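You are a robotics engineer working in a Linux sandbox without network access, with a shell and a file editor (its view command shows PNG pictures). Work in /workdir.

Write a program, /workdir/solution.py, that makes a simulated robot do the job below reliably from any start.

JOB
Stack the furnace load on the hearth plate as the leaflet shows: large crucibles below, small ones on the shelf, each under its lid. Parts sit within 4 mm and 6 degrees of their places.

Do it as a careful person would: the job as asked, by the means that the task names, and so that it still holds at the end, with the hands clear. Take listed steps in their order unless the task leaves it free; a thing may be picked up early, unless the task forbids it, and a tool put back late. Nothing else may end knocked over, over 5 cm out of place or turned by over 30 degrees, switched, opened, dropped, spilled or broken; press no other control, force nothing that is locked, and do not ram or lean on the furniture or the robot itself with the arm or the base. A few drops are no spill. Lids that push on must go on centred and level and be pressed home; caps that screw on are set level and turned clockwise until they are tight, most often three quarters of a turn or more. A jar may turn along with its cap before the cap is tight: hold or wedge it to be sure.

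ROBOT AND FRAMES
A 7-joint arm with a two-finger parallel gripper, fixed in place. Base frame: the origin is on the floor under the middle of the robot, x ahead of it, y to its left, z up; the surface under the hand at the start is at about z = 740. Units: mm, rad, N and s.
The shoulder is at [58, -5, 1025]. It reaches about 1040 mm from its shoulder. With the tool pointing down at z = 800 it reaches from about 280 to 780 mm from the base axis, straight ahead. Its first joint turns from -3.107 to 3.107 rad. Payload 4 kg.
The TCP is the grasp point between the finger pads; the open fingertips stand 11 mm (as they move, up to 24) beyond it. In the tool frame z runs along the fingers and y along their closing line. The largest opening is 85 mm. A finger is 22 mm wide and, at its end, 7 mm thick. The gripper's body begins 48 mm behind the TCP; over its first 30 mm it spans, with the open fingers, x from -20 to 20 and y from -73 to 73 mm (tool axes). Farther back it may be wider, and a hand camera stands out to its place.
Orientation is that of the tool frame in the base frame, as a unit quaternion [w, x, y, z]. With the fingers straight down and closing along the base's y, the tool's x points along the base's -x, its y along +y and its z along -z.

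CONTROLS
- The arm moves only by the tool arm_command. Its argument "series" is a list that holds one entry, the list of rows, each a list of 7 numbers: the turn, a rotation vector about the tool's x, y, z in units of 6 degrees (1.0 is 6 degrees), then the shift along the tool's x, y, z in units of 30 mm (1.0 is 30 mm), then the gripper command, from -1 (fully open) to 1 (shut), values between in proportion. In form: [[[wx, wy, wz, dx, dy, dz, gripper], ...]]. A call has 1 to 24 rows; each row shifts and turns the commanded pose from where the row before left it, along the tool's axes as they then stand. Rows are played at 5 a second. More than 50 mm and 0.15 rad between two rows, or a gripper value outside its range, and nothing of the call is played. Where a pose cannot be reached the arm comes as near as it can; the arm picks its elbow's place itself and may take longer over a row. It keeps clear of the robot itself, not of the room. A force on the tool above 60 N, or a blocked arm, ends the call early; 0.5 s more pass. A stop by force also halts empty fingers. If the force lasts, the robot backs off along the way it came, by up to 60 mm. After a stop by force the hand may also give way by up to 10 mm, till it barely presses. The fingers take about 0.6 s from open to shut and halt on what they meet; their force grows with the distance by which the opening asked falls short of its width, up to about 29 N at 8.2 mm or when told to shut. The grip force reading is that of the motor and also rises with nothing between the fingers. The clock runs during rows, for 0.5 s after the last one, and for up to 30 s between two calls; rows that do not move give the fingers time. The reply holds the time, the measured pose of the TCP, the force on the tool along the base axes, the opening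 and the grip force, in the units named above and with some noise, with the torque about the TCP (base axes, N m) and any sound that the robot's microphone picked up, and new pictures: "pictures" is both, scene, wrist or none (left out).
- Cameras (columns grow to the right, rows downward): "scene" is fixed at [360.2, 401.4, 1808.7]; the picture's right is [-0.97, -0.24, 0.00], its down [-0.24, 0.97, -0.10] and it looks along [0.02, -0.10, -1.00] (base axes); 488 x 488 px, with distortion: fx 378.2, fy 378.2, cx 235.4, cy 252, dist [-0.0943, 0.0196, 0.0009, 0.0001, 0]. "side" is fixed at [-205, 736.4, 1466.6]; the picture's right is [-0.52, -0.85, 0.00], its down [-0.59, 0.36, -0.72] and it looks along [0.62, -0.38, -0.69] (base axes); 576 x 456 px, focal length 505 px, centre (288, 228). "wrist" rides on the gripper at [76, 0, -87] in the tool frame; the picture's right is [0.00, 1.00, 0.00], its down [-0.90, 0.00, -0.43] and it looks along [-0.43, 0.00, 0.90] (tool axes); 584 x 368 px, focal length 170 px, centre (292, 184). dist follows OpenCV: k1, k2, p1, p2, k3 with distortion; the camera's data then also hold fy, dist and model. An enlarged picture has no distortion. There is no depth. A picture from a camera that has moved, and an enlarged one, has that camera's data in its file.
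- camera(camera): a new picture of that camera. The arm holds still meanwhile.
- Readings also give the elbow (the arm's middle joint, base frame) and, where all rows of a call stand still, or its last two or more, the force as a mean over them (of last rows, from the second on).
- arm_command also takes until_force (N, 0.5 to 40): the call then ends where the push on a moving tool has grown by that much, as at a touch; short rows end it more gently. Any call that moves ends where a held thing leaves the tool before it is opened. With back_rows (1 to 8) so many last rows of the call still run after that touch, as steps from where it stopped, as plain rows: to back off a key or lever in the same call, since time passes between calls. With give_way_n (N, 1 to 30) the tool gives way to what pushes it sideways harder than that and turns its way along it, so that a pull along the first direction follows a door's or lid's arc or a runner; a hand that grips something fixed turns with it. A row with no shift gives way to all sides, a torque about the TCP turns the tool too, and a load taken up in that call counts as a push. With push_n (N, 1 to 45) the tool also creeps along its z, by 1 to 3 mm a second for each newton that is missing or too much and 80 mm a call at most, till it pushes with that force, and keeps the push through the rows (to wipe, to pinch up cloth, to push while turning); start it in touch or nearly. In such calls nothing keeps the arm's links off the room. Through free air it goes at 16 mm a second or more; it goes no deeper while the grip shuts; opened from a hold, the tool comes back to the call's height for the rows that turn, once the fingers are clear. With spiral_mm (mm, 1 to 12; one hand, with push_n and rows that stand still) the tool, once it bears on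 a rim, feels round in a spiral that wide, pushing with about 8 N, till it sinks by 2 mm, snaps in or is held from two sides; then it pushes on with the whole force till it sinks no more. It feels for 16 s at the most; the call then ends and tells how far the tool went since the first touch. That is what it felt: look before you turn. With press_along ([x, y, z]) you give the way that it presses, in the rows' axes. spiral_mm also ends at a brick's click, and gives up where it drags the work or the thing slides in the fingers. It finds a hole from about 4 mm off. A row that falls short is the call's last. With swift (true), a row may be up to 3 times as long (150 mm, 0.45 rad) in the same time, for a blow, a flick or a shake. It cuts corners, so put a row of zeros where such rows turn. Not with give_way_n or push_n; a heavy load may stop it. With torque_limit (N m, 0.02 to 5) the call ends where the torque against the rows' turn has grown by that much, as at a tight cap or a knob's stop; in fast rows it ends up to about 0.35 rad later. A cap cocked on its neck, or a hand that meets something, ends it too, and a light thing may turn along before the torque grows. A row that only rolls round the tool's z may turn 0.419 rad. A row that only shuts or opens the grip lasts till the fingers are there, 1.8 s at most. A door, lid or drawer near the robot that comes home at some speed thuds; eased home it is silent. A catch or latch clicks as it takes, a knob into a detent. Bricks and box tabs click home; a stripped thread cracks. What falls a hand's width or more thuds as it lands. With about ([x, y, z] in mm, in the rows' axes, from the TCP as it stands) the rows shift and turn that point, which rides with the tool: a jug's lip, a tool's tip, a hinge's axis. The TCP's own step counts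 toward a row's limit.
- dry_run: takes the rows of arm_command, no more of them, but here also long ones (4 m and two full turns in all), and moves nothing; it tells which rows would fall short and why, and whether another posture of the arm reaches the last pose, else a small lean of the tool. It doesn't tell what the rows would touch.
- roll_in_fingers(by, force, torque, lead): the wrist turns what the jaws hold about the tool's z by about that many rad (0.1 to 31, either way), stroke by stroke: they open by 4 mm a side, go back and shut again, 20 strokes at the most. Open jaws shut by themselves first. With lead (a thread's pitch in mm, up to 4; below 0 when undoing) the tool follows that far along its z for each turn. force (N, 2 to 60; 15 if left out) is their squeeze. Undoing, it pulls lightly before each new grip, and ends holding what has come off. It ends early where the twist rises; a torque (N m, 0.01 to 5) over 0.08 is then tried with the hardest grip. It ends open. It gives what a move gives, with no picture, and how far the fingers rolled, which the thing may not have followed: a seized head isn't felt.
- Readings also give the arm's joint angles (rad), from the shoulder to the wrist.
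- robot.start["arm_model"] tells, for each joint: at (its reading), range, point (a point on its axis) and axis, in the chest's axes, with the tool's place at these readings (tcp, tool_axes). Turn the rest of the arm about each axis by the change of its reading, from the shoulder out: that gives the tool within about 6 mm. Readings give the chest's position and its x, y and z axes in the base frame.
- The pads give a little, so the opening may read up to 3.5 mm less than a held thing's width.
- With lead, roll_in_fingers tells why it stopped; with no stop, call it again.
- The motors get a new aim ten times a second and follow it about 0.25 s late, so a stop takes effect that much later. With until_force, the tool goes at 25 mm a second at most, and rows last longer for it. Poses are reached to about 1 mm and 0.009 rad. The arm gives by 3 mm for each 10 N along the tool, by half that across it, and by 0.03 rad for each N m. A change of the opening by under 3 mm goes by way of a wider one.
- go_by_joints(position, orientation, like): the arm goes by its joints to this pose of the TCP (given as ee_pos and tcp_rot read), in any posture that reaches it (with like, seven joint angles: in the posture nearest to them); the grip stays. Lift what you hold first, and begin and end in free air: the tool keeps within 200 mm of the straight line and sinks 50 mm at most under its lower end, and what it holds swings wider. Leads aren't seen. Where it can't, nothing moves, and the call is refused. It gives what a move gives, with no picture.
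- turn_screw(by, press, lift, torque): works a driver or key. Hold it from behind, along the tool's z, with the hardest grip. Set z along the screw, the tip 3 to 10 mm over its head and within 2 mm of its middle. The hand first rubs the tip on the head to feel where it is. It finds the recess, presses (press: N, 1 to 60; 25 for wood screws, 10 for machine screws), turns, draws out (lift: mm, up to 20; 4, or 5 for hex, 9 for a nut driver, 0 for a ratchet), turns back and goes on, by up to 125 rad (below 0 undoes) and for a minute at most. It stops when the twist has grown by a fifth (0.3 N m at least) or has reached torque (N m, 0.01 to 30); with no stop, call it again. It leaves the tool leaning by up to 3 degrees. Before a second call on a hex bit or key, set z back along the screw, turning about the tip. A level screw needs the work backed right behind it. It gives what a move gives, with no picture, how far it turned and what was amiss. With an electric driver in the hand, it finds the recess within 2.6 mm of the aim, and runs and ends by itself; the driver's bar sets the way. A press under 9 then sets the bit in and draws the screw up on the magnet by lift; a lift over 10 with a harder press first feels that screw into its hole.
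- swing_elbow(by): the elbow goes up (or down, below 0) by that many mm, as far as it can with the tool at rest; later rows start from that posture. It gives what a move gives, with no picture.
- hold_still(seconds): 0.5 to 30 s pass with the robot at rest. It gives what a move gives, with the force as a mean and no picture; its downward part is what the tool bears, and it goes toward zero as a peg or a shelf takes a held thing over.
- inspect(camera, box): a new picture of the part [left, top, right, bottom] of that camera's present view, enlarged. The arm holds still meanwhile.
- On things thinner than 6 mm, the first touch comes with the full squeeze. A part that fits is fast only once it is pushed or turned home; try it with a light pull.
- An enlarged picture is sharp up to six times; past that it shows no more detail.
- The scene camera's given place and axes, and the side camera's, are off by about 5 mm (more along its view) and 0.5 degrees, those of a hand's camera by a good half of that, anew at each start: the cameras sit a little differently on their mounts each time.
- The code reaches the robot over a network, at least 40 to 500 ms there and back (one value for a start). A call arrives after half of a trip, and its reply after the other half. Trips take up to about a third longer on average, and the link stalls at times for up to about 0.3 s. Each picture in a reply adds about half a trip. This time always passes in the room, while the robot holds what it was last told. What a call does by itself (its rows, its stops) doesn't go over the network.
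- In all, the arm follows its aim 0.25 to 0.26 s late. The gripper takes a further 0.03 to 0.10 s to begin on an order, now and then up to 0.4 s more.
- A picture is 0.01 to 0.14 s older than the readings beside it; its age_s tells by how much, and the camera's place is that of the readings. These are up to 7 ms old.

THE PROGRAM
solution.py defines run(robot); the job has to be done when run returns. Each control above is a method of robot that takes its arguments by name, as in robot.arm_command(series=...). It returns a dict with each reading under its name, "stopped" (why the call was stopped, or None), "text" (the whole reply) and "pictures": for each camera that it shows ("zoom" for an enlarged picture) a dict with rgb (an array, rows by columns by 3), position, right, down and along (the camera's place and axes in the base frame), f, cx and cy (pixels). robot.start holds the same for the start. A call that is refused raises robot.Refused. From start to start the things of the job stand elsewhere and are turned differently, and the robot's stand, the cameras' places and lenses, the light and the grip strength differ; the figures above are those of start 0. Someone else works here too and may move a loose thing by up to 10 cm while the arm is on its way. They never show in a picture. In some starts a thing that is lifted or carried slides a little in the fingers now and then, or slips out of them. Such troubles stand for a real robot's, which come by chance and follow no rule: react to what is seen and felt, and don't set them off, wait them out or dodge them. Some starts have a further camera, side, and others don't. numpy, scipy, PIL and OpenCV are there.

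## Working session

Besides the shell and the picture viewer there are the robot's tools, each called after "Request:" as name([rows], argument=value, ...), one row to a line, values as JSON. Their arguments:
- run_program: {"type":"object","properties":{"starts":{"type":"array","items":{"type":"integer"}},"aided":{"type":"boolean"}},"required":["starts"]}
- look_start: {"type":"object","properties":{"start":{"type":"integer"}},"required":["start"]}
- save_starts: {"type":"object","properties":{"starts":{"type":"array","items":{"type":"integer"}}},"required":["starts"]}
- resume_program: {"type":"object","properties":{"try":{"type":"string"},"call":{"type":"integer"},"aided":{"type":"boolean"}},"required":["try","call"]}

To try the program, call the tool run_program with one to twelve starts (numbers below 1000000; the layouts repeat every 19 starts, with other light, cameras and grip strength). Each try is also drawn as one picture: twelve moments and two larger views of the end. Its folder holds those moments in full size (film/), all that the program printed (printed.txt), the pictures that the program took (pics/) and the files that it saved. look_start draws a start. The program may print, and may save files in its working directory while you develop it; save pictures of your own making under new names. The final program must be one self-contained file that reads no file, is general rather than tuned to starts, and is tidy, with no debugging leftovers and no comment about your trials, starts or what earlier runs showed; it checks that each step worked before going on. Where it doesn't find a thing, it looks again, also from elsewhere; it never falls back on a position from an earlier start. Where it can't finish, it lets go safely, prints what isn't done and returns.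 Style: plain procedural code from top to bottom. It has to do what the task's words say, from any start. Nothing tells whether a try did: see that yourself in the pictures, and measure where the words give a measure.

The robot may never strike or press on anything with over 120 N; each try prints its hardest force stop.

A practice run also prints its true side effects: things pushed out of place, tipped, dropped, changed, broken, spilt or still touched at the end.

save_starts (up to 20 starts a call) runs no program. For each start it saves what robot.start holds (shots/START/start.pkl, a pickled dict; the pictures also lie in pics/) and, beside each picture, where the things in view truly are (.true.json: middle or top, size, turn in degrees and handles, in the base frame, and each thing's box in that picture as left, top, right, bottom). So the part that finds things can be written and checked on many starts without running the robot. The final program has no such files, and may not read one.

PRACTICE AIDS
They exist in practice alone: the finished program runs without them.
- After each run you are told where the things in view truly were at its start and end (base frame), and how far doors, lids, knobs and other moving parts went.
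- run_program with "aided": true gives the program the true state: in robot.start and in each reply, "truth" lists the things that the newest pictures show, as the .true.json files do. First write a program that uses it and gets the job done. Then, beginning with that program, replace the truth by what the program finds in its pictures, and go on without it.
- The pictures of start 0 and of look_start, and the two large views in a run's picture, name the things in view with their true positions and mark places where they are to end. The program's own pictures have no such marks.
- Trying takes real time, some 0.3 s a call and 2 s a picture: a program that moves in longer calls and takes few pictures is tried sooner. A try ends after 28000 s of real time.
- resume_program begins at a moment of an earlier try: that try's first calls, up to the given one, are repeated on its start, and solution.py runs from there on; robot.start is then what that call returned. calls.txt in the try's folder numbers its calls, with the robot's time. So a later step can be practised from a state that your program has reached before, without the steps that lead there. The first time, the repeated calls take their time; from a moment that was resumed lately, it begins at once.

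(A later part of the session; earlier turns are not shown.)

Request:
run_program(starts=[2], aided=true)

```text
start 2: the program ran to its end; ended at 7 s after 12 calls; force stops 0; side effects: none; picture: runs/002_start2/film.png
truly, at the start (base frame, mm): hearth plate middle [395.0, 555.0, 750.0], turned -40.0 degrees; furnace shelf middle [281.0, 409.0, 754.0], turned -38.0 degrees; shelf prop middle [340.0, 702.0, 782.0], turned -120.0 degrees; shelf prop middle [503.0, 368.0, 782.0], turned -65.0 degrees; shelf prop middle [470.0, 324.0, 782.0], turned -53.0 degrees; large crucible middle [62.0, 570.0, 760.0], turned 66.0 degrees; large crucible lid middle [174.0, 531.0, 750.0], turned -168.0 degrees; large crucible middle [121.0, 619.0, 760.0], turned -40.0 degrees; large crucible lid middle [-11.0, 615.0, 750.0], turned -23.0 degrees; large crucible middle [234.0, 600.0, 760.0], turned 23.0 degrees; large crucible lid middle [276.0, 651.0, 750.0], turned 33.0 degrees; large crucible middle [276.0, 790.0, 760.0], turned -102.0 degrees; large crucible lid middle [240.0, 727.0, 750.0], turned -8.0 degrees; small crucible middle [636.0, 277.0, 758.0], turned -22.0 degrees; small crucible lid middle [388.0, 317.0, 750.0], turned -47.0 degrees; small crucible middle [517.0, 448.0, 758.0], turned 132.0 degrees
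truly, at the end (base frame, mm): hearth plate middle [395.0, 555.0, 750.0], turned -40.0 degrees; furnace shelf middle [281.0, 409.0, 754.0], turned -38.0 degrees; shelf prop middle [340.0, 702.0, 782.0], turned -120.0 degrees; shelf prop middle [503.0, 368.0, 782.0], turned -65.0 degrees; shelf prop middle [470.0, 324.0, 782.0], turned -53.0 degrees; large crucible middle [62.0, 570.0, 760.0], turned 66.0 degrees; large crucible lid middle [174.0, 531.0, 750.0], turned -168.0 degrees; large crucible middle [121.0, 619.0, 760.0], turned -40.0 degrees; large crucible lid middle [-11.0, 615.0, 750.0], turned -23.0 degrees; large crucible middle [234.0, 600.0, 760.0], turned 23.0 degrees; large crucible lid middle [276.0, 651.0, 750.0], turned 33.0 degrees; large crucible middle [276.0, 790.0, 760.0], turned -102.0 degrees; large crucible lid middle [240.0, 727.0, 750.0], turned -8.0 degrees; small crucible middle [636.0, 277.0, 758.0], turned -22.0 degrees; small crucible lid middle [388.0, 317.0, 750.0], turned -47.0 degrees; small crucible middle [517.0, 448.0, 758.0], turned 132.0 degrees
would fall short': 'row 1, 2 (row 1: joint 4 at its end (1 is at the shoulder); short by 45.0 mm and 0.0 rad; no clear posture reaches the last pose from here)', 'truth': [{'name': 'hearth plate', 'centre': [395.0, 555.0, 750.0], 'size': [200.0, 128.0, 20.0], 'yaw': -40.0, 'tilt': 0, 'foot_top_z': [740.0, 760.0]}, {'name': 'furnace shelf', 'centre': [281.0, 409.0, 754.0], 'size': [190.0, 114.0, 28.0], 'yaw': -38.0, 'tilt': 0, 'foot_top_z': [740.0, 768.0]}, {'name': 'shelf prop', 'centre': [340.0, 702.0, 782.0], 'size': [22.0, 22.0, 84.0], 'yaw': -120.0, 'tilt': 0, 'foot_top_z': [740.0, 824.0]}, {'name': 'shelf prop', 'centre': [503.0, 368.0, 782.0], 'size': [22.0, 22.0, 84.0], 'yaw':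 -65.0, 'tilt': 0, 'foot_top_z': [740.0, 824.0]}, {'name': 'shelf prop', 'centre': [470.0, 324.0, 782.0], 'size': [22.0, 22.0, 84.0], 'yaw': -53.0, 'tilt': 0, 'foot_top_z': [740.0, 824.0]}, {'name': 'large crucible', 'centre': [62.0, 570.0, 760.0], 'size': [38.0, 37.0, 40.0], 'yaw': 66.0, 'tilt': 0, 'foot_top_z': [740.0, 780.0]}, {'name': 'large crucible lid', 'centre': [174.0, 531.0, 750.0], 'size': [40.0, 40.0, 20.0], 'yaw': -168.0, 'tilt': 0, 'foot_top_z': [740.0, 760.0]}, {'name': 'large crucible', 'centre': [121.0, 619.0, 760.0], 'size': [38.0, 37.0, 40.0], 'yaw': -40.0, 'tilt': 0, 'foot_top_z': [740.0, 780.0]}, {'name': 'large crucible lid', 'centre': [-11.0, 615.0, 750.0], 'size': [40.0, 40.0, 20.0], 'yaw': -23.0, 'tilt': 0, 'foot_top_z': [740.0, 760.0]}, {'name': 'large crucible', 'centre': [234.0, 600.0, 760.0], 'size': [38.0, 37.0, 40.0], 'yaw': 23.0, 'tilt': 0, 'foot_top_z': [740.0, 780.0]}, {'name': 'large crucible lid', 'centre': [276.0, 651.0, 750.0], 'size': [40.0, 40.0, 20.0], 'yaw': 33.0, 'tilt': 0, 'foot_top_z': [740.0, 760.0]}, {'name': 'large crucible', 'centre': [276.0, 790.0, 760.0], 'size': [38.0, 37.0, 40.0], 'yaw': -102.0, 'tilt': 0, 'foot_top_z': [740.0, 780.0]}, {'name': 'large crucible lid', 'centre': [240.0, 727.0, 750.0], 'size': [40.0, 40.0, 20.0], 'yaw': -8.0, 'tilt': 0, 'foot_top_z': [740.0, 760.0]}, {'name': 'small crucible', 'centre': [636.0, 277.0, 758.0], 'size': [28.0, 26.0, 36.0], 'yaw': -22.0, 'tilt': 0, 'foot_top_z': [740.0, 776.0]}, {'name': 'small crucible lid', 'centre': [388.0, 317.0, 750.0], 'size': [30.0, 30.0, 20.0], 'yaw': -47.0, 'tilt': 0, 'foot_top_z': [740.0, 760.0]}, {'name': 'small crucible', 'centre': [517.0, 448.0, 758.0], 'size': [28.0, 26.0, 36.0], 'yaw': 132.0, 'tilt': 0, 'foot_top_z': [740.0, 776.0]}], 'pictures':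 {}}
```

```bash
cd /workdir; ls -R runs/002_start2 | head -60; cut -c1-700 runs/002_start2/printed.txt | head -120; cat runs/002_start2/calls.txt
```

```text
runs/002_start2:
calls.txt
film
film.png
pics
printed.txt
solution.py
z0.png
z1.png
z2.png
z3.png
z4.png
z5.png
z6.png

runs/002_start2/film:
00_0s.png
01_0s.png
02_0s.png
03_5s.png
04_5s.png
05_5s.png
06_5s.png
07_5s.png
08_5s.png
09_7s.png
10_7s.png
11_7s.png

runs/002_start2/pics:
000_scene.json
000_scene.png
000_side.json
000_side.png
000_wrist.json
000_wrist.png
001_zoom.json
001_zoom.png
002_zoom.json
002_zoom.png
003_zoom.json
003_zoom.png
004_zoom.json
004_zoom.png
005_zoom.json
005_zoom.png
006_zoom.json
006_zoom.png
007_zoom.json
007_zoom.png
008_zoom.json
008_zoom.png
010_zoom.json
010_zoom.png
011_zoom.json
011_zoom.png
012_zoom.json
012_zoom.png
[{"name": "hearth plate", "centre": [395.0, 555.0, 750.0], "size": [200.0, 128.0, 20.0], "yaw": -40.0, "tilt": 0, "foot_top_z": [740.0, 760.0]}, {"name": "furnace shelf", "centre": [281.0, 409.0, 754.0], "size": [190.0, 114.0, 28.0], "yaw": -38.0, "tilt": 0, "foot_top_z": [740.0, 768.0]}, {"name": "shelf prop", "centre": [340.0, 702.0, 782.0], "size": [22.0, 22.0, 84.0], "yaw": -120.0, "tilt": 0, "foot_top_z": [740.0, 824.0]}, {"name": "shelf prop", "centre": [503.0, 368.0, 782.0], "size": [22.0, 22.0, 84.0], "yaw": -65.0, "tilt": 0, "foot_top_z": [740.0, 824.0]}, {"name": "shelf prop", "centre": [470.0, 324.0, 782.0], "size": [22.0, 22.0, 84.0], "yaw": -53.0, "tilt": 0, "foot_top_z": [740.0
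2.35 times; it has an f, cx and cy of its own {'position': array([  41.6,  190.8, 2079.7]), 'right': array([ 0.6815, -0.7318,  0.    ]), 'down': array([-0.6936, -0.6459, -0.3189]), 'along': array([ 0.2334,  0.2173, -0.9478]), 'f': 1421.8, 'cx': 262.8, 'cy': 527.7, 'age_s': 0.065, 'rgb': (488, 488, 3)}
['stopped', 'text', '2.35 times; it has an f, cx and cy of its own', 'truth', 'pictures']
4.81 times; it has an f, cx and cy of its own {'position': array([  41.6,  190.8, 2079.7]), 'right': array([ 0.6815, -0.7318,  0.    ]), 'down': array([-0.6936, -0.6459, -0.3189]), 'along': array([ 0.2334,  0.2173, -0.9478]), 'f': 2912.5, 'cx': 538.1, 'cy': 970.3, 'age_s': 0.09, 'rgb': (488, 488, 3)}
['stopped', 'text', '4.81 times; it has an f, cx and cy of its own', 'truth', 'pictures']
4.60 times; it has an f, cx and cy of its own {'position': array([  41.6,  190.8, 2079.7]), 'right': array([ 0.6815, -0.7318,  0.    ]), 'down': array([-0.6936, -0.6459, -0.3189]), 'along': array([ 0.2334,  0.2173, -0.9478]), 'f': 2780.2, 'cx': 48.2, 'cy': 936.9, 'age_s': 0.115, 'rgb': (488, 488, 3)}
['stopped', 'text', '4.60 times; it has an f, cx and cy of its own', 'truth', 'pictures']
4.84 times; it has an f, cx and cy of its own {'position': array([  41.6,  190.8, 2079.7]), 'right': array([ 0.6815, -0.7318,  0.    ]), 'down': array([-0.6936, -0.6459, -0.3189]), 'along': array([ 0.2334,  0.2173, -0.9478]), 'f': 2927.5, 'cx': 514.1, 'cy': 704.0, 'age_s': 0.064, 'rgb': (488, 488, 3)}
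['stopped', 'text', '4.84 times; it has an f, cx and cy of its own', 'truth', 'pictures']
4.61 times; it has an f, cx and cy of its own {'position': array([  41.6,  190.8, 2079.7]), 'right': array([ 0.6815, -0.7318,  0.    ]), 'down': array([-0.6936, -0.6459, -0.3189]), 'along': array([ 0.2334,  0.2173, -0.9478]), 'f': 2791.5, 'cx': 48.1, 'cy': 682.4, 'age_s': 0.089, 'rgb': (488, 488, 3)}
['stopped', 'text', '4.61 times; it has an f, cx and cy of its own', 'truth', 'pictures']
3.46 times; it has an f, cx and cy of its own {'position': array([  41.6,  190.8, 2079.7]), 'right': array([ 0.6815, -0.7318,  0.    ]), 'down': array([-0.6936, -0.6459, -0.3189]), 'along': array([ 0.2334,  0.2173, -0.9478]), 'f': 2091.1, 'cx': -103.0, 'cy': 181.4, 'age_s': 0.058, 'rgb': (488, 488, 3)}
['stopped', 'text', '3.46 times; it has an f, cx and cy of its own', 'truth', 'pictures']
3.02 times; it has an f, cx and cy of its own {'position': array([  41.6,  190.8, 2079.7]), 'right': array([ 0.6815, -0.7318,  0.    ]), 'down': array([-0.6936, -0.6459, -0.3189]), 'along': array([ 0.2334,  0.2173, -0.9478]), 'f': 1825.7, 'cx': 610.3, 'cy': 219.7, 'age_s': 0.093, 'rgb': (488, 488, 3)}
['stopped', 'text', '3.02 times; it has an f, cx and cy of its own', 'truth', 'pictures']
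{'position': array([ 135.5,  408.7, 1143.4]), 'right': array([ 6.e-04,  1.e+00, -4.e-04]), 'down': array([ 9.025e-01, -4.000e-04,  4.305e-01]), 'along': array([ 4.305e-01, -7.000e-04, -9.025e-01]), 'f': 347.7, 'cx': 296.1, 'cy': 171.7, 'age_s': 0.032, 'rgb': (368, 584, 3)}
{'position': array([ 135.5,  408.7, 1143.4]), 'right': array([ 6.e-04,  1.e+00, -4.e-04]), 'down': array([ 9.025e-01, -4.000e-04,  4.306e-01]), 'along': array([ 4.306e-01, -7.000e-04, -9.025e-01]), 'f': 170.1, 'cx': 292.0, 'cy': 184.0, 'age_s': 0.027, 'rgb': (368, 584, 3)}
{'position': array([ 135.5,  408.7, 1143.4]), 'right': array([ 6.e-04,  1.e+00, -4.e-04]), 'down': array([ 9.025e-01, -4.000e-04,  4.305e-01]), 'along': array([ 4.305e-01, -7.000e-04, -9.025e-01]), 'f': 1043.0, 'cx': 304.3, 'cy': 147.2, 'age_s': 0.045, 'rgb': (368, 584, 3)}
{'position': array([ 135.5,  408.7, 1143.4]), 'right': array([ 6.e-04,  1.e+00, -4.e-04]), 'down': array([ 9.025e-01, -4.000e-04,  4.305e-01]), 'along': array([ 4.305e-01, -7.000e-04, -9.025e-01]), 'f': 620.7, 'cx': 116.8, 'cy': 162.1, 'age_s': 0.03, 'rgb': (368, 584, 3)}
{'stopped': None, 'text': 'would fall short: row 1, 2 (row 1: joint 4 at its end (1 is at the shoulder); short by 45.0 mm and 0.0 rad; no clear posture reaches the last pose from here)', 'would fall short': 'row 1, 2 (row 1: joint 4 at its end (1 is at the shoulder); short by 45.0 mm and 0.0 rad; no clear posture reaches the last pose from here)', 'truth': [{'name': 'hearth plate', 'centre': [395.0, 555.0, 750.0], 'size': [200.0, 128.0, 20.0], 'yaw': -40.0, 'tilt': 0, 'foot_top_z': [740.0, 760.0]}, {'name': 'furnace shelf', 'centre': [281.0, 409.0, 754.0], 'size': [190.0, 114.0, 28.0], 'yaw': -38.0, 'tilt': 0, 'foot_top_z': [740.0, 768.0]}, {'name': 'shelf prop', 'centre': [340.0, 702.0, 782
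1 0.2 s inspect
2 0.9 s inspect
3 1.6 s inspect
4 2.3 s inspect
5 3.0 s inspect
6 3.7 s inspect
7 4.4 s inspect
8 5.0 s inspect
9 5.6 s inspect
10 6.2 s inspect
11 6.7 s inspect
12 7.3 s dry_run
```

```bash
cd /workdir; python3 -c "
from PIL import Image
W=Image.new('RGB',(488*3,488*2))
for i in range(6): W.paste(Image.open(f'runs/002_start2/z{i+1}.png'),(488*(i%3),488*(i//3)))
W.save('pics/a.png')"
```

```text
(no output)
```

View /workdir/pics/a.png

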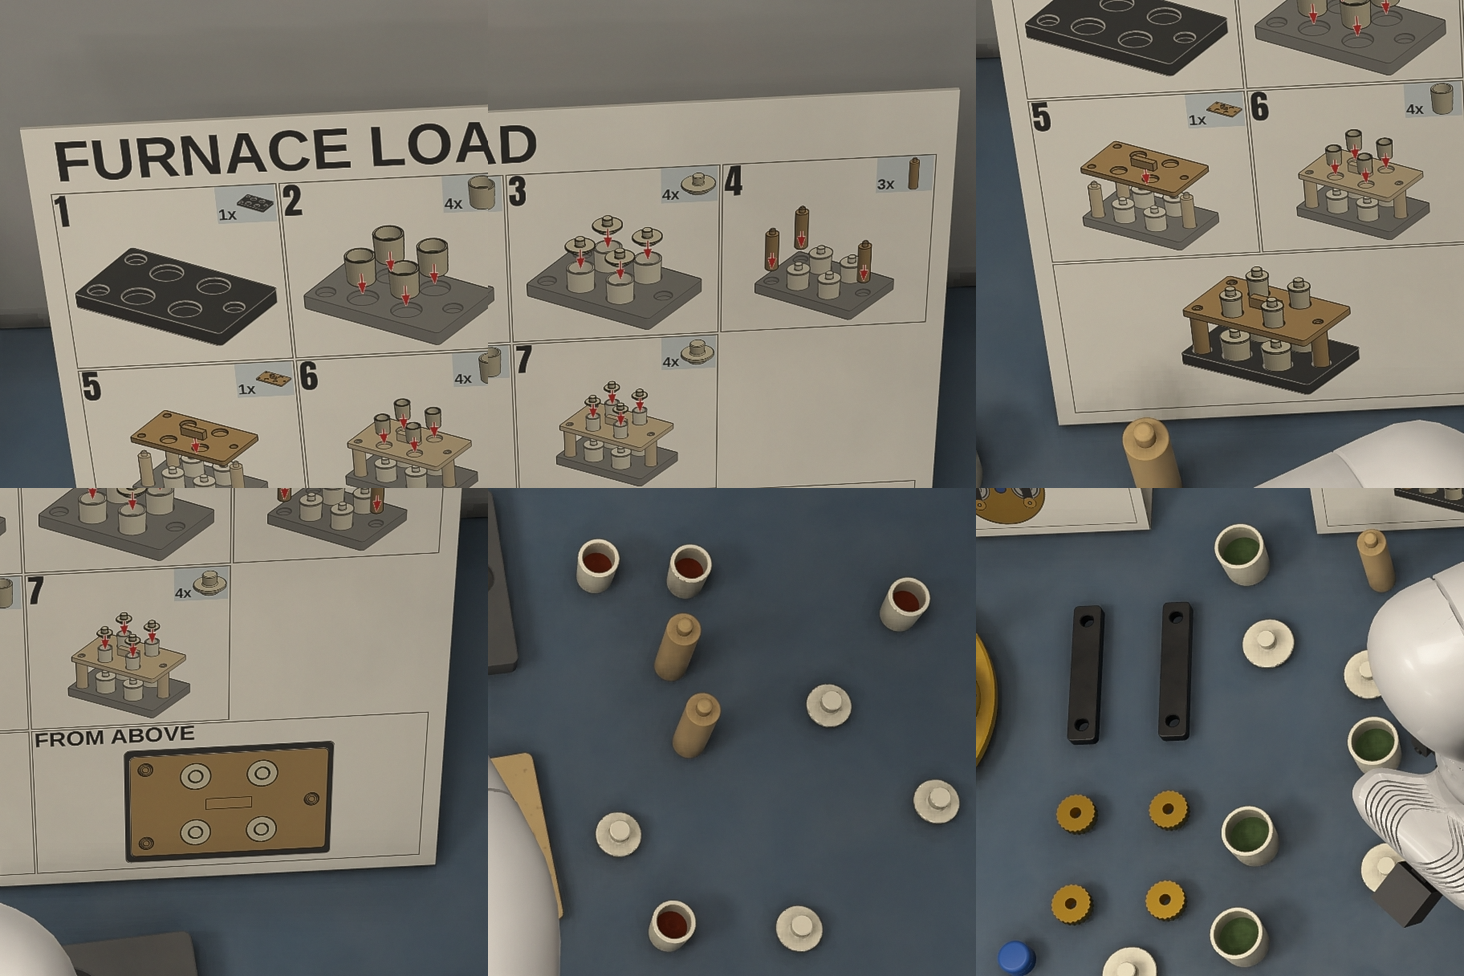

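View /workdir/runs/002_start2/film.png

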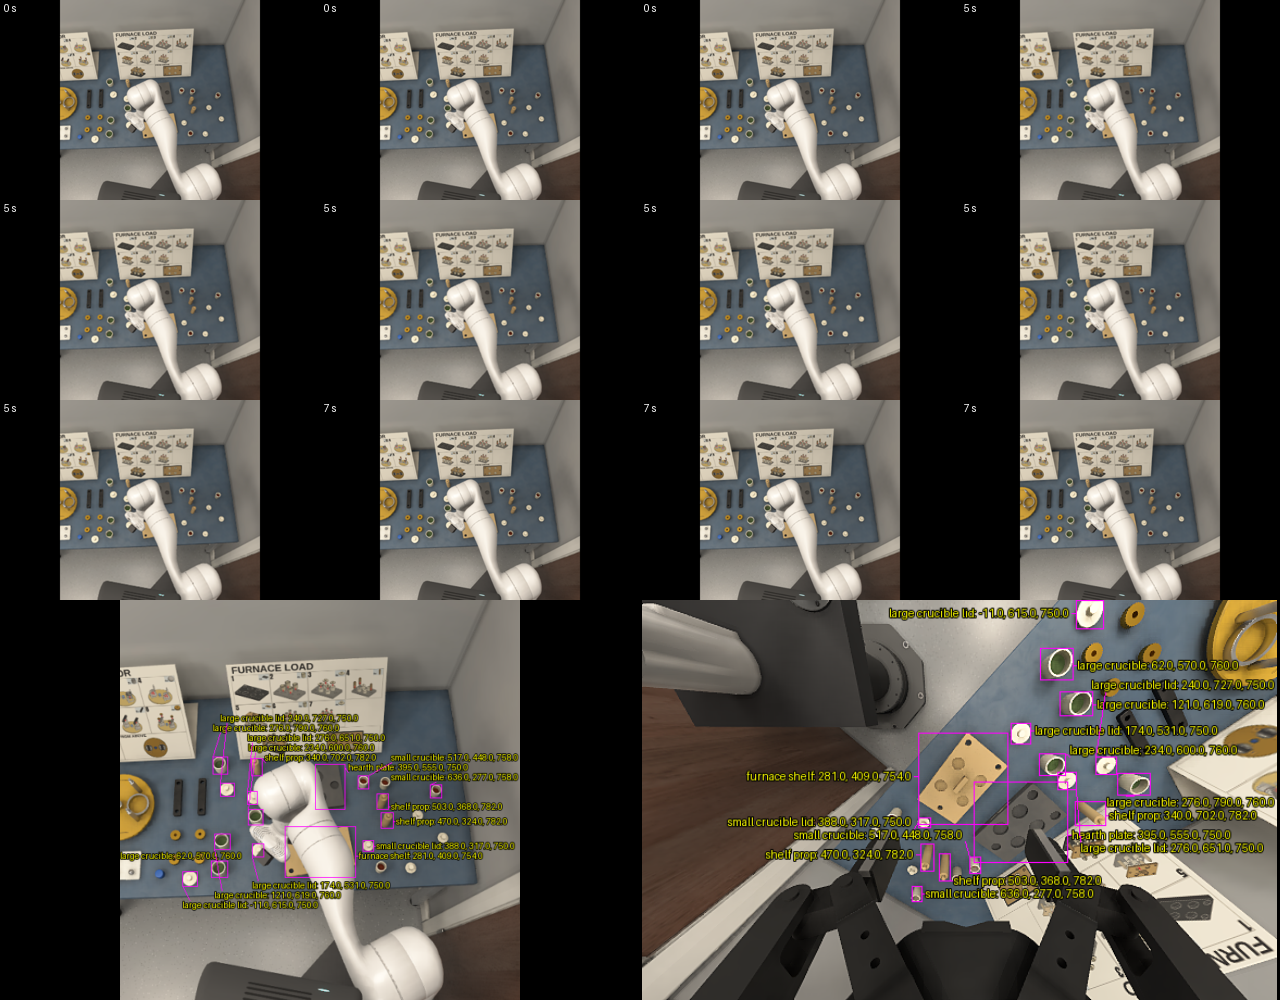

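```bash
cd /workdir; mkdir -p dev; cat > dev/common.py <<'EOF'
import pickle,json,glob,numpy as np,cv2
from PIL import Image
def project(cam,P):
    P=np.asarray(P,float)-np.asarray(cam['position'])
    z=P@np.asarray(cam['along']); x=P@np.asarray(cam['right'])/z; y=P@np.asarray(cam['down'])/z
    if cam.get('dist') is not None:
        k1,k2,p1,p2,k3=cam['dist']; r2=x*x+y*y; s=1+k1*r2+k2*r2*r2+k3*r2**3
        x,y=x*s+2*p1*x*y+p2*(r2+2*x*x), y*s+p1*(r2+2*y*y)+2*p2*x*y
    return np.stack([cam['f']*x+cam['cx'],cam.get('fy',cam['f'])*y+cam['cy']],-1)
def ortho(cam,c,yaw,z,w,h,s):
    u,v=np.meshgrid((np.arange(int(w*s))+.5)/s-w/2,h/2-(np.arange(int(h*s))+.5)/s)
    ca,sa=np.cos(yaw),np.sin(yaw)
    P=np.stack([c[0]+ca*u-sa*v,c[1]+sa*u+ca*v,np.full_like(u,z)],-1)
    m=project(cam,P).astype(np.float32)-.5
    return cv2.remap(cam['rgb'],m[...,0],m[...,1],cv2.INTER_CUBIC)
def start(s): return pickle.load(open(f'/workdir/shots/{s}/start.pkl','rb'))
def truth(s):
    T={}
    for f in glob.glob(f'/workdir/shots/{s}/pics/*.true.json'):
        for t in json.load(open(f))['things']: T[(t['name'],tuple(t['centre']))]=t
    return list(T.values())
def loadpic(path):
    c=json.load(open(path.replace('.png','.json')))
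    for k in ('position','right','down','along'): c[k]=np.array(c[k])
    c['rgb']=np.array(Image.open(path).convert('RGB')); return c
def sheet(ims,n,path):
    h=max(i.shape[0] for i in ims); w=max(i.shape[1] for i in ims)
    W=Image.new('RGB',(w*n,h*((len(ims)+n-1)//n)))
    for i,im in enumerate(ims): W.paste(Image.fromarray(im),(w*(i%n),h*(i//n)))
    W.save(path)
EOF
cd dev; python3 -c "
from common import *
ims=[]
for s in range(19):
    st=start(s);T=truth(s)
    h=[t for t in T if t['name']=='hearth plate'][0]; sh=[t for t in T if t['name']=='furnace shelf'][0]
    far=sorted([(int(np.hypot(t['centre'][0]-58,t['centre'][1])),t['name']) for t in T])
    print(s,h['centre'],h['yaw'],sh['centre'],sh['yaw'],h['foot_top_z'],far[0],far[-2:],st['ee_pos'],list(st['pictures']))
    im=ortho(st['pictures']['scene'],(400,400),np.radians(-45),740,1300,800,.37)
    ims.append(im)
sheet(ims,4,'../pics/a.png')
"
```

```text
0 [444.0, 427.0, 750.0] -45.0 [326.0, 334.0, 754.0] -48.0 [740.0, 760.0] (428, 'furnace shelf') [(715, 'shelf prop'), (759, 'shelf prop')] [421.1, 117.4, 1087.9] ['scene', 'wrist', 'side']
1 [558.0, 334.0, 750.0] -44.0 [487.0, 196.0, 754.0] -43.0 [740.0, 760.0] (377, 'large crucible') [(713, 'shelf prop'), (772, 'large crucible lid')] [473.7, 266.2, 1002.2] ['scene', 'wrist', 'side']
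2 [395.0, 555.0, 750.0] -40.0 [281.0, 409.0, 754.0] -38.0 [740.0, 760.0] (457, 'small crucible lid') [(756, 'shelf prop'), (819, 'large crucible')] [211.7, 408.3, 1056.6] ['scene', 'wrist', 'side']
3 [405.0, 467.0, 750.0] -45.0 [298.0, 378.0, 754.0] -45.0 [740.0, 760.0] (419, 'shelf prop') [(771, 'large crucible'), (822, 'small crucible')] [50.2, 457.2, 1033.1] ['scene', 'wrist', 'side']
4 [432.0, 520.0, 750.0] -47.0 [359.0, 375.0, 754.0] -53.0 [740.0, 760.0] (454, 'small crucible') [(753, 'shelf prop'), (767, 'large crucible')] [398.7, 178.1, 1006.0] ['scene', 'wrist', 'side']
5 [385.0, 429.0, 750.0] -49.0 [290.0, 305.0, 754.0] -38.0 [740.0, 760.0] (381, 'small crucible') [(693, 'shelf prop'), (745, 'shelf prop')] [245.3, 339.2, 1010.5] ['scene', 'wrist', 'side']
6 [428.0, 519.0, 750.0] -47.0 [310.0, 424.0, 754.0] -40.0 [740.0, 760.0] (472, 'small crucible lid') [(785, 'shelf prop'), (806, 'large crucible')] [491.0, 319.2, 987.3] ['scene', 'wrist', 'side']
7 [555.0, 392.0, 750.0] -65.0 [425.0, 266.0, 754.0] -53.0 [740.0, 760.0] (414, 'large crucible lid') [(721, 'shelf prop'), (740, 'shelf prop')] [304.9, 344.4, 1040.8] ['scene', 'wrist', 'side']
8 [460.0, 360.0, 750.0] -39.0 [342.0, 263.0, 754.0] -46.0 [740.0, 760.0] (387, 'furnace shelf') [(669, 'large crucible'), (752, 'large crucible lid')] [198.3, 382.0, 1087.1] ['scene', 'wrist', 'side']
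9 [525.0, 378.0, 750.0] -46.0 [413.0, 238.0, 754.0] -48.0 [740.0, 760.0] (427, 'furnace shelf') [(716, 'large crucible'), (873, 'shelf prop')] [112.9, 445.7, 1043.6] ['scene', 'wrist', 'side']
10 [420.0, 392.0, 750.0] -47.0 [287.0, 297.0, 754.0] -41.0 [740.0, 760.0] (375, 'furnace shelf') [(669, 'small crucible'), (670, 'large crucible')] [381.0, 265.5, 989.6] ['scene', 'wrist', 'side']
11 [370.0, 450.0, 750.0] -45.0 [281.0, 323.0, 754.0] -38.0 [740.0, 760.0] (392, 'furnace shelf') [(735, 'small crucible'), (779, 'large crucible')] [266.4, 328.0, 1049.7] ['scene', 'wrist', 'side']
12 [487.0, 397.0, 750.0] -46.0 [386.0, 280.0, 754.0] -39.0 [740.0, 760.0] (431, 'furnace shelf') [(709, 'shelf prop'), (769, 'large crucible lid')] [422.5, 135.8, 1082.0] ['scene', 'wrist', 'side']
13 [405.0, 486.0, 750.0] -45.0 [276.0, 395.0, 754.0] -50.0 [740.0, 760.0] (405, 'small crucible') [(719, 'large crucible lid'), (728, 'large crucible lid')] [7.8, 459.7, 998.0] ['scene', 'wrist', 'side']
14 [511.0, 380.0, 750.0] -45.0 [380.0, 277.0, 754.0] -49.0 [740.0, 760.0] (407, 'large crucible lid') [(710, 'large crucible'), (772, 'large crucible')] [305.4, 343.8, 1027.5] ['scene', 'wrist', 'side']
15 [461.0, 418.0, 750.0] -41.0 [364.0, 293.0, 754.0] -51.0 [740.0, 760.0] (423, 'furnace shelf') [(703, 'large crucible lid'), (716, 'shelf prop')] [214.1, 363.9, 1006.5] ['scene', 'wrist', 'side']
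16 [476.0, 344.0, 750.0] -45.0 [368.0, 237.0, 754.0] -45.0 [740.0, 760.0] (350, 'large crucible') [(657, 'shelf prop'), (711, 'small crucible lid')] [325.5, 324.6, 1084.5] ['scene', 'wrist', 'side']
17 [585.0, -7.0, 750.0] -85.0 [415.0, 20.0, 754.0] -85.0 [740.0, 760.0] (357, 'furnace shelf') [(683, 'shelf prop'), (736, 'large crucible')] [431.8, 119.5, 1023.6] ['scene', 'wrist', 'side']
18 [472.0, 350.0, 750.0] -42.0 [352.0, 245.0, 754.0] -38.0 [740.0, 760.0] (363, 'large crucible') [(660, 'shelf prop'), (729, 'large crucible lid')] [219.2, 401.1, 1017.5] ['scene', 'wrist', 'side']
```

View /workdir/pics/a.png

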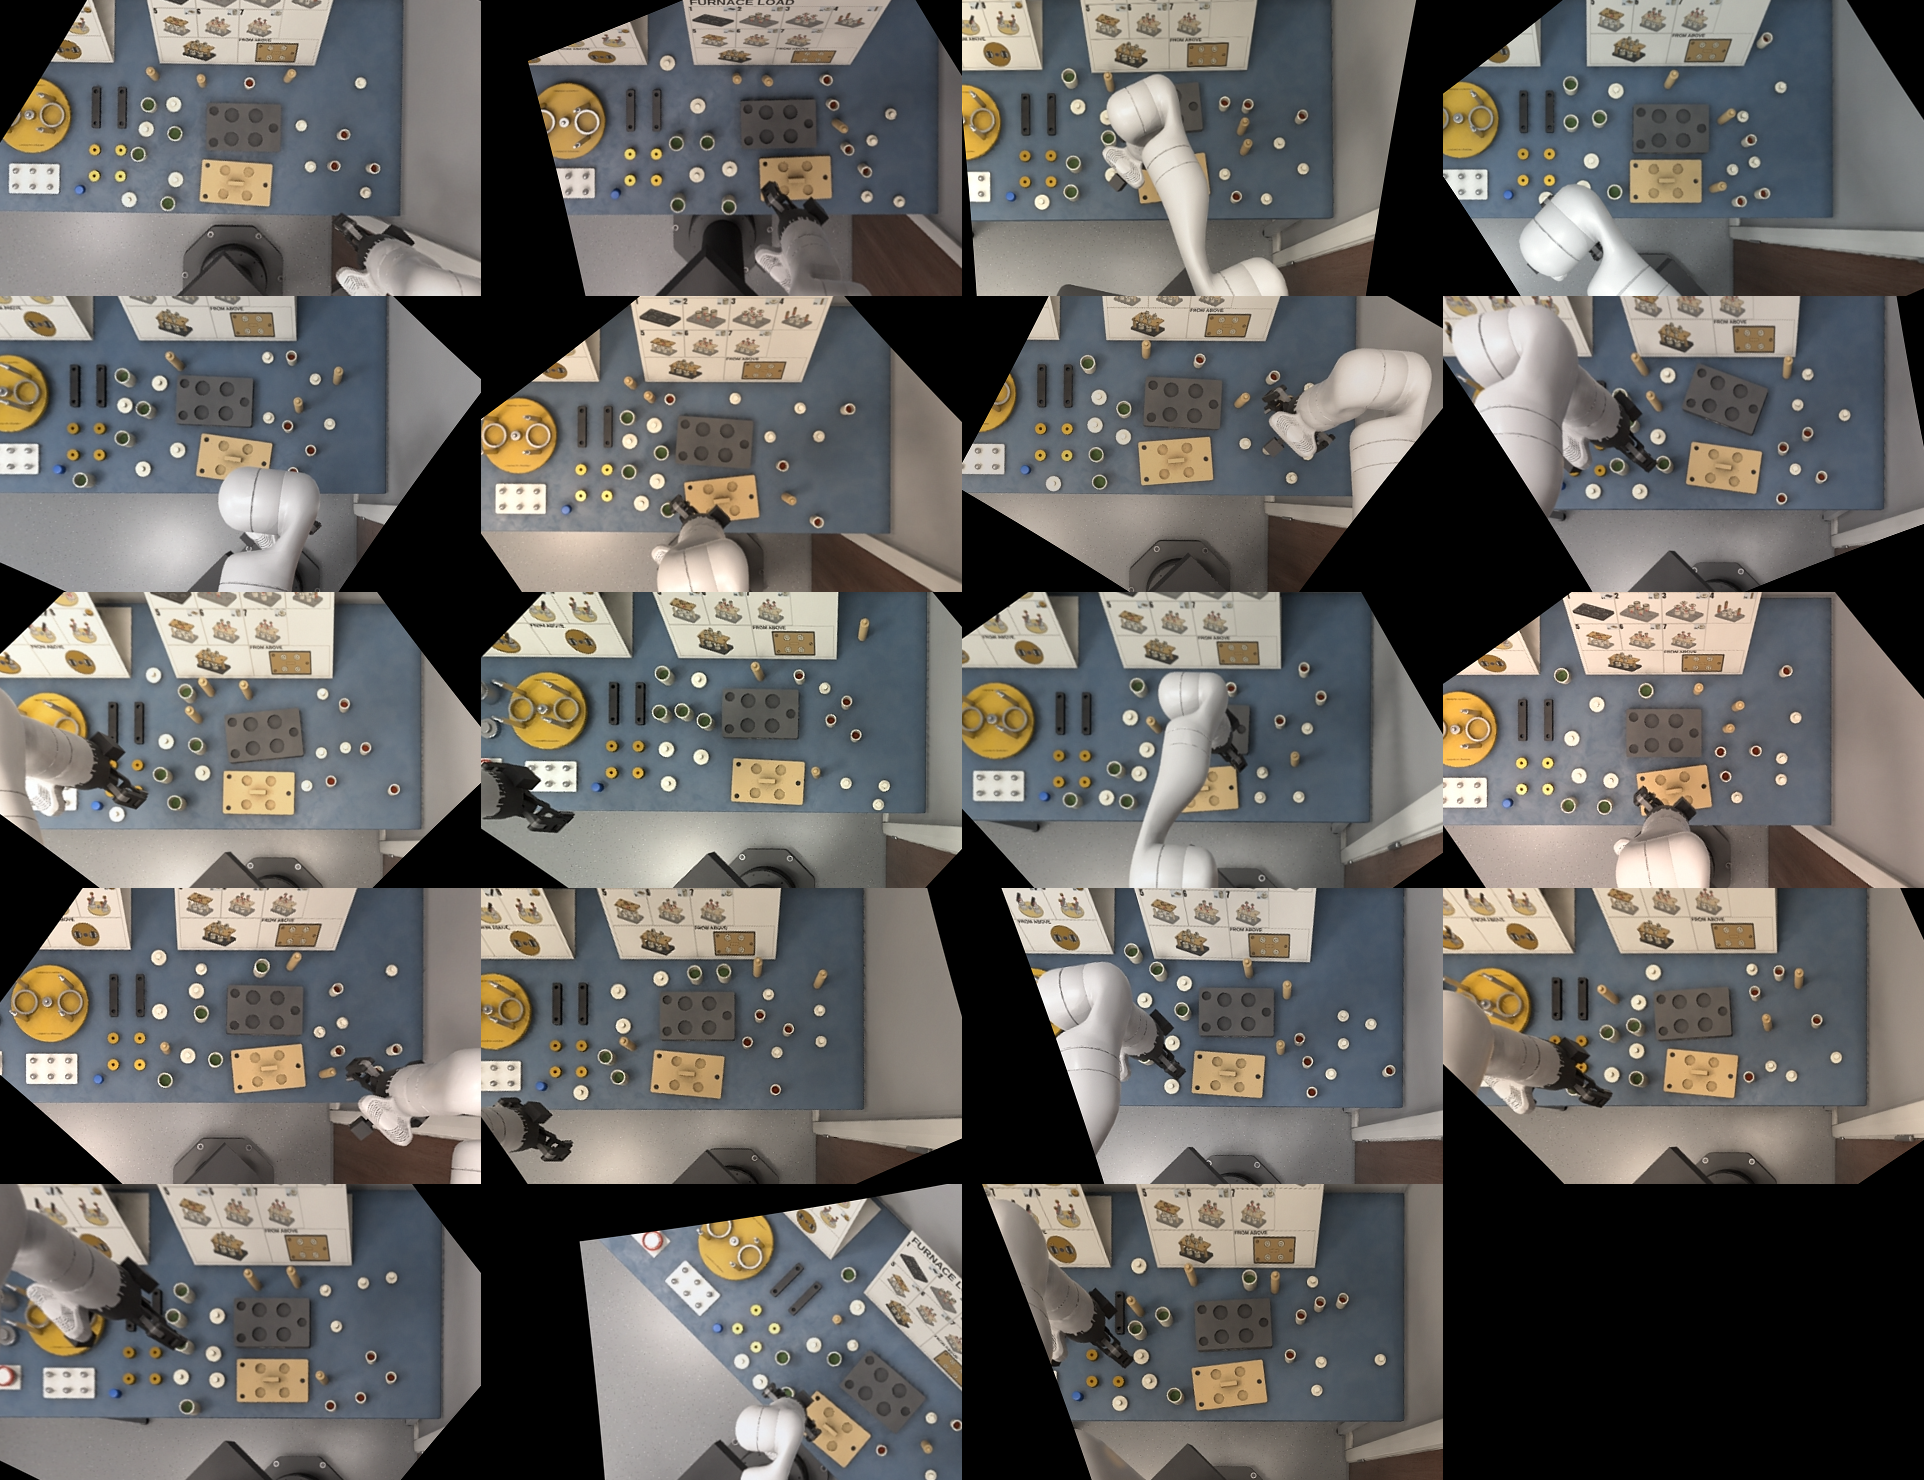

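```bash
cd /workdir; cat > dev/lib0.py <<'EOF'
import numpy as np, pickle, json
from PIL import Image
from scipy.spatial.transform import Rotation as Rot
np.set_printoptions(precision=2,suppress=True,linewidth=160)
S={}
LOG=[]
def note(r):
    if 'ee_pos' in r:
        S['p']=np.array(r['ee_pos'],float); w,x,y,z=r['tcp_rot']; S['R']=Rot.from_quat([x,y,z,w]).as_matrix(); S['r']=r
    return r
def tool(az,lean=0.):
    x=np.array([np.cos(az),np.sin(az),0]); z=np.array([0,0,-1.]); R=np.stack([x,np.cross(z,x),z],1)
    return R@Rot.from_rotvec([0,lean,0]).as_matrix()
def rows_to(p0,R0,p1,R1,g,step=45,astep=.14):
    rv=Rot.from_matrix(R0.T@R1).as_rotvec()
    n=max(1,int(np.ceil(max(np.linalg.norm(p1-p0)/step,np.linalg.norm(rv)/astep))))
    out=[];R=R0
    for i in range(n):
        out.append([*(rv/n/np.radians(6)),*(R.T@(p1-p0)/n/30),g]); R=R@Rot.from_rotvec(rv/n).as_matrix()
    return [[float(v) for v in r] for r in out]
def go(robot,p,R,g=-1,step=45,show=True,**kw):
    p=np.array(p,float)
    rows=rows_to(S['p'],S['R'],p,R,g,step)
    for i in range(0,len(rows),24):
        r=note(robot.arm_command(series=[rows[i:i+24]],**kw))
    if show: print('go',p,'err',S['p']-p,Rot.from_matrix(R.T@S['R']).as_rotvec()*1000,'t',r['t'],r['stopped'],'F',r['contact_force'],'w',r['width'],r['grasp_force'],r['joint angles'])
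    return r
def zoom(robot,P,half,tag,cam=None):
    c=np.array([76,0,-87.]);pc=S['R'].T@(np.array(P)-S['p'])-c
    al=np.array([-.4305,0,.9026]);dn=np.array([-.9026,0,-.4305])
    z=pc@al;u=292+170.1*pc[1]/z;v=184+170.1*(pc@dn)/z;h=max(170.1*half/z,30.6)
    box=[max(0,u-h),max(0,v-h),min(584,u+h),min(368,v+h)]
    r=robot.inspect(camera='wrist',box=[float(b) for b in box])
    p=r['pictures']['zoom'];LOG.append(dict(tag=tag,pic=p,p=S['p'],R=S['R'],read={k:v for k,v in S['r'].items() if k not in('pictures',)}))
    return p
def save(): pickle.dump(LOG,open('log.pkl','wb'))
EOF
cat dev/lib0.py > solution.py; cat >> solution.py <<'EOF'
def run(robot):
    note(robot.start)
    T=robot.start['truth']
    g=lambda n:[np.array(t['centre']) for t in T if t['name']==n]
    H=g('hearth plate')[0];Sh=g('furnace shelf')[0]
    az0=np.radians(135)
    for az in (135,45,-45):
        a=np.radians(az);x=np.array([np.cos(a),np.sin(a),0])
        R=tool(a,np.radians(25))
        for tag,C in (('hearth',H),('shelf',Sh)):
            p=C+[0,0,250]-R@np.array([76,0,-87.])
            r=go(robot,p,R,pictures='wrist')
            print(r['text'] if tag=='hearth' and az==135 else '')
            r=note(robot.hold_still(seconds=.5)); print(S['p']-p,Rot.from_matrix(R.T@S['R']).as_rotvec()*1000)
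            zoom(robot,C,80,tag)
    R=tool(np.radians(-45),0)
    for tag,C in (('lc',g('large crucible')[0]),('ll',g('large crucible lid')[0]),('sc',g('small crucible')[0]),('sl',g('small crucible lid')[0])):
        go(robot,[*S['p'][:2],920],S['R'])
        az=np.radians(135) if tag[0]=='l' else np.radians(-45)
        go(robot,[*C[:2],920],tool(np.radians(45)))
        go(robot,[*C[:2],920],tool(az))
        go(robot,[*C[:2],830],tool(az),pictures='wrist')
        zoom(robot,C,30,tag)
        R=tool(az,np.radians(-35))
        go(robot,np.array([*C[:2],810])+R[:,0]*[1,1,0]*30,R,pictures='wrist')
        zoom(robot,C,30,tag)
    go(robot,[*S['p'][:2],920],tool(az))
    for gr in (-1,-.5,0,.3,.6,.8,1):
        r=note(robot.arm_command(series=[[[0,0,0,0,0,0,gr]]*3],pictures='wrist'));print(gr,r['width'],r['grasp_force'],r['t'])
    save()
EOF
```

```text
(no output)
```

Request:
run_program(starts=[0], aided=true)

```text
start 0: the program ran to its end; ended at 81 s after 54 calls; force stops 0; side effects: none; picture: runs/003_start0/film.png
truly, at the start (base frame, mm): hearth plate middle [444.0, 427.0, 750.0], turned -45.0 degrees; furnace shelf middle [326.0, 334.0, 754.0], turned -48.0 degrees; shelf prop middle [449.0, 590.0, 782.0], turned -147.0 degrees; shelf prop middle [623.0, 439.0, 782.0], turned 120.0 degrees; shelf prop middle [370.0, 693.0, 782.0], turned -1.0 degrees; large crucible middle [160.0, 422.0, 760.0], turned -66.0 degrees; large crucible lid middle [215.0, 454.0, 750.0], turned 40.0 degrees; large crucible middle [194.0, 569.0, 760.0], turned 44.0 degrees; large crucible lid middle [87.0, 503.0, 750.0], turned 73.0 degrees; large crucible middle [301.0, 541.0, 760.0], turned 49.0 degrees; large crucible lid middle [353.0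, 604.0, 750.0], turned 162.0 degrees; large crucible middle [304.0, 644.0, 760.0], turned -131.0 degrees; large crucible lid middle [253.0, 607.0, 750.0], turned 42.0 degrees; small crucible middle [545.0, 185.0, 758.0], turned 1.0 degrees; small crucible lid middle [501.0, 225.0, 750.0], turned 176.0 degrees; small crucible middle [616.0, 107.0, 758.0], turned 25.0 degrees
truly, at the end (base frame, mm): hearth plate middle [444.0, 427.0, 750.0], turned -45.0 degrees; furnace shelf middle [326.0, 334.0, 754.0], turned -48.0 degrees; shelf prop middle [449.0, 590.0, 782.0], turned -147.0 degrees; shelf prop middle [623.0, 439.0, 782.0], turned 120.0 degrees; shelf prop middle [370.0, 693.0, 782.0], turned -1.0 degrees; large crucible middle [160.0, 422.0, 760.0], turned -66.0 degrees; large crucible lid middle [184.0, 502.0, 750.0], turned 41.0 degrees; large crucible middle [194.0, 569.0, 760.0], turned 44.0 degrees; large crucible lid middle [87.0, 503.0, 750.0], turned 73.0 degrees; large crucible middle [301.0, 541.0, 760.0], turned 49.0 degrees; large crucible lid middle [353.0, 604.0, 750.0], turned 162.0 degrees; large crucible middle [304.0, 644.0, 760.0], turned -131.0 degrees; large crucible lid middle [253.0, 607.0, 750.0], turned 42.0 degrees; small crucible middle [545.0, 185.0, 758.0], turned 1.0 degrees; small crucible lid middle [501.0, 225.0, 750.0], turned 176.0 degrees; small crucible middle [616.0, 107.0, 758.0], turned 25.0 degrees
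.2 -0.9  2.2] [ 3.38 -2.93 -0.49] t 40.4 None F [0.3, -0.1, -0.2] w 85.2 0.2 [1.436, 0.524, 0.304, 1.592, -0.178, 1.056, -0.297]
go [215. 454. 920.] err [-0.4  0.3 -1.7] [ 0.32 -4.46  0.49] t 43.5 None F [0.3, 0.1, 0.6] w 85.2 0.0 [1.178, 0.529, -0.098, 1.583, 0.061, 1.033, 1.063]
go [215. 454. 830.] err [0.1 0.4 0.8] [-1.08  2.61  0.49] t 44.5 None F [0.1, -0.2, -0.3] w 85.2 0.1 [1.194, 0.653, -0.068, 1.693, 0.056, 0.796, 1.066]
go [197.62 471.38 810.  ] err [-0.22  0.72  0.6 ] [-0.7   2.39  2.31] t 46.4 None F [0.5, -0.8, 0.1] w 85.2 0.0 [1.63, 0.983, 0.164, 1.257, 0.314, 1.34, 0.705]
go [197.4 472.1 920. ] err [-1.  -0.1 -0.5] [0. 0. 0.] t 47.9 None F [-1.5, -0.6, 0.1] w 85.2 0.1 [1.637, 0.836, 0.18, 1.178, 0.319, 1.548, 0.792]
go [545. 185. 920.] err [-0.1 -1.4  1.4] [-3.38  2.93 -0.49] t 51.7 None F [-0.2, -0.9, 0.4] w 85.2 0.0 [0.623, 0.618, 0.442, 1.454, -0.278, 1.127, 0.649]
go [545. 185. 920.] err [1.2 0.8 0.6] [ 0.77  1.85 -3.2 ] t 55.5 None F [0.0, 0.7, 0.8] w 85.2 0.1 [0.836, 0.71, 0.841, 1.452, -0.541, 1.22, -0.712]
go [545. 185. 830.] err [ 1.1 -0.8 -0.5] [-7.07 -1.4   4.95] t 56.7 None F [-0.2, 0.1, 0.0] w 85.2 0.1 [0.801, 0.831, 0.773, 1.555, -0.642, 1.031, -0.641]
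go [562.38 167.62 810.  ] err [-6.88  9.18  6.3 ] [ -0.6  153.45 -10.71] t 58.6 stopped in row 5: the arm was blocked; the commanded pose is now the measured one F [-0.4, 0.4, 0.2] w 85.2 0.0 [0.403, 0.986, 0.557, 1.255, -0.778, 1.443, -0.478]
go [555.5 176.8 920. ] err [-1.1 -0.7  1.1] [-0.06  2.47  4.59] t 60.1 None F [-0.3, 0.1, -0.3] w 85.2 0.2 [0.401, 0.848, 0.572, 1.161, -0.707, 1.623, -0.593]
go [501. 225. 920.] err [ 1.4 -0.5 -1.8] [-0.77  1.85 -0.49] t 63.1 None F [0.4, 0.4, 0.1] w 85.2 0.0 [0.709, 0.569, 0.384, 1.541, -0.229, 1.073, 0.515]
go [501. 225. 920.] err [ 0.5 -0.6  0.7] [-0.32  4.46  3.11] t 66.1 None F [-0.3, -0.1, 0.1] w 85.2 0.1 [0.941, 0.637, 0.78, 1.55, -0.471, 1.15, -0.853]
go [501. 225. 830.] err [-0.3  0.5  0.7] [ 0.32 -4.46  3.11] t 67.3 None F [0.1, 0.4, -0.3] w 85.2 0.0 [0.902, 0.764, 0.716, 1.655, -0.597, 0.956, -0.754]
go [518.38 207.62 810.  ] err [-0.38  0.88 -0.1 ] [-4.61 -1.5  -5.01] t 69.2 None F [-0.4, 0.3, 0.1] w 85.2 0.1 [0.361, 1.0, 0.44, 1.297, -0.794, 1.473, -0.485]
go [518.  208.5 920. ] err [1.5 0.  0.2] [ 1.08 -2.61  3.11] t 71.1 None F [-0.8, 0.3, 0.2] w 85.2 0.0 [0.866, 0.651, 0.747, 1.513, -0.468, 1.162, -0.82]
-1 85.2 0.0 72.3
-0.5 63.8 0.1 73.8
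0 41.8 0.0 75.3
0.3 29.8 0.1 76.8
0.6 17.2 0.1 78.3
0.8 8.4 0.0 79.8
1 0.0 24.3 81.3
```

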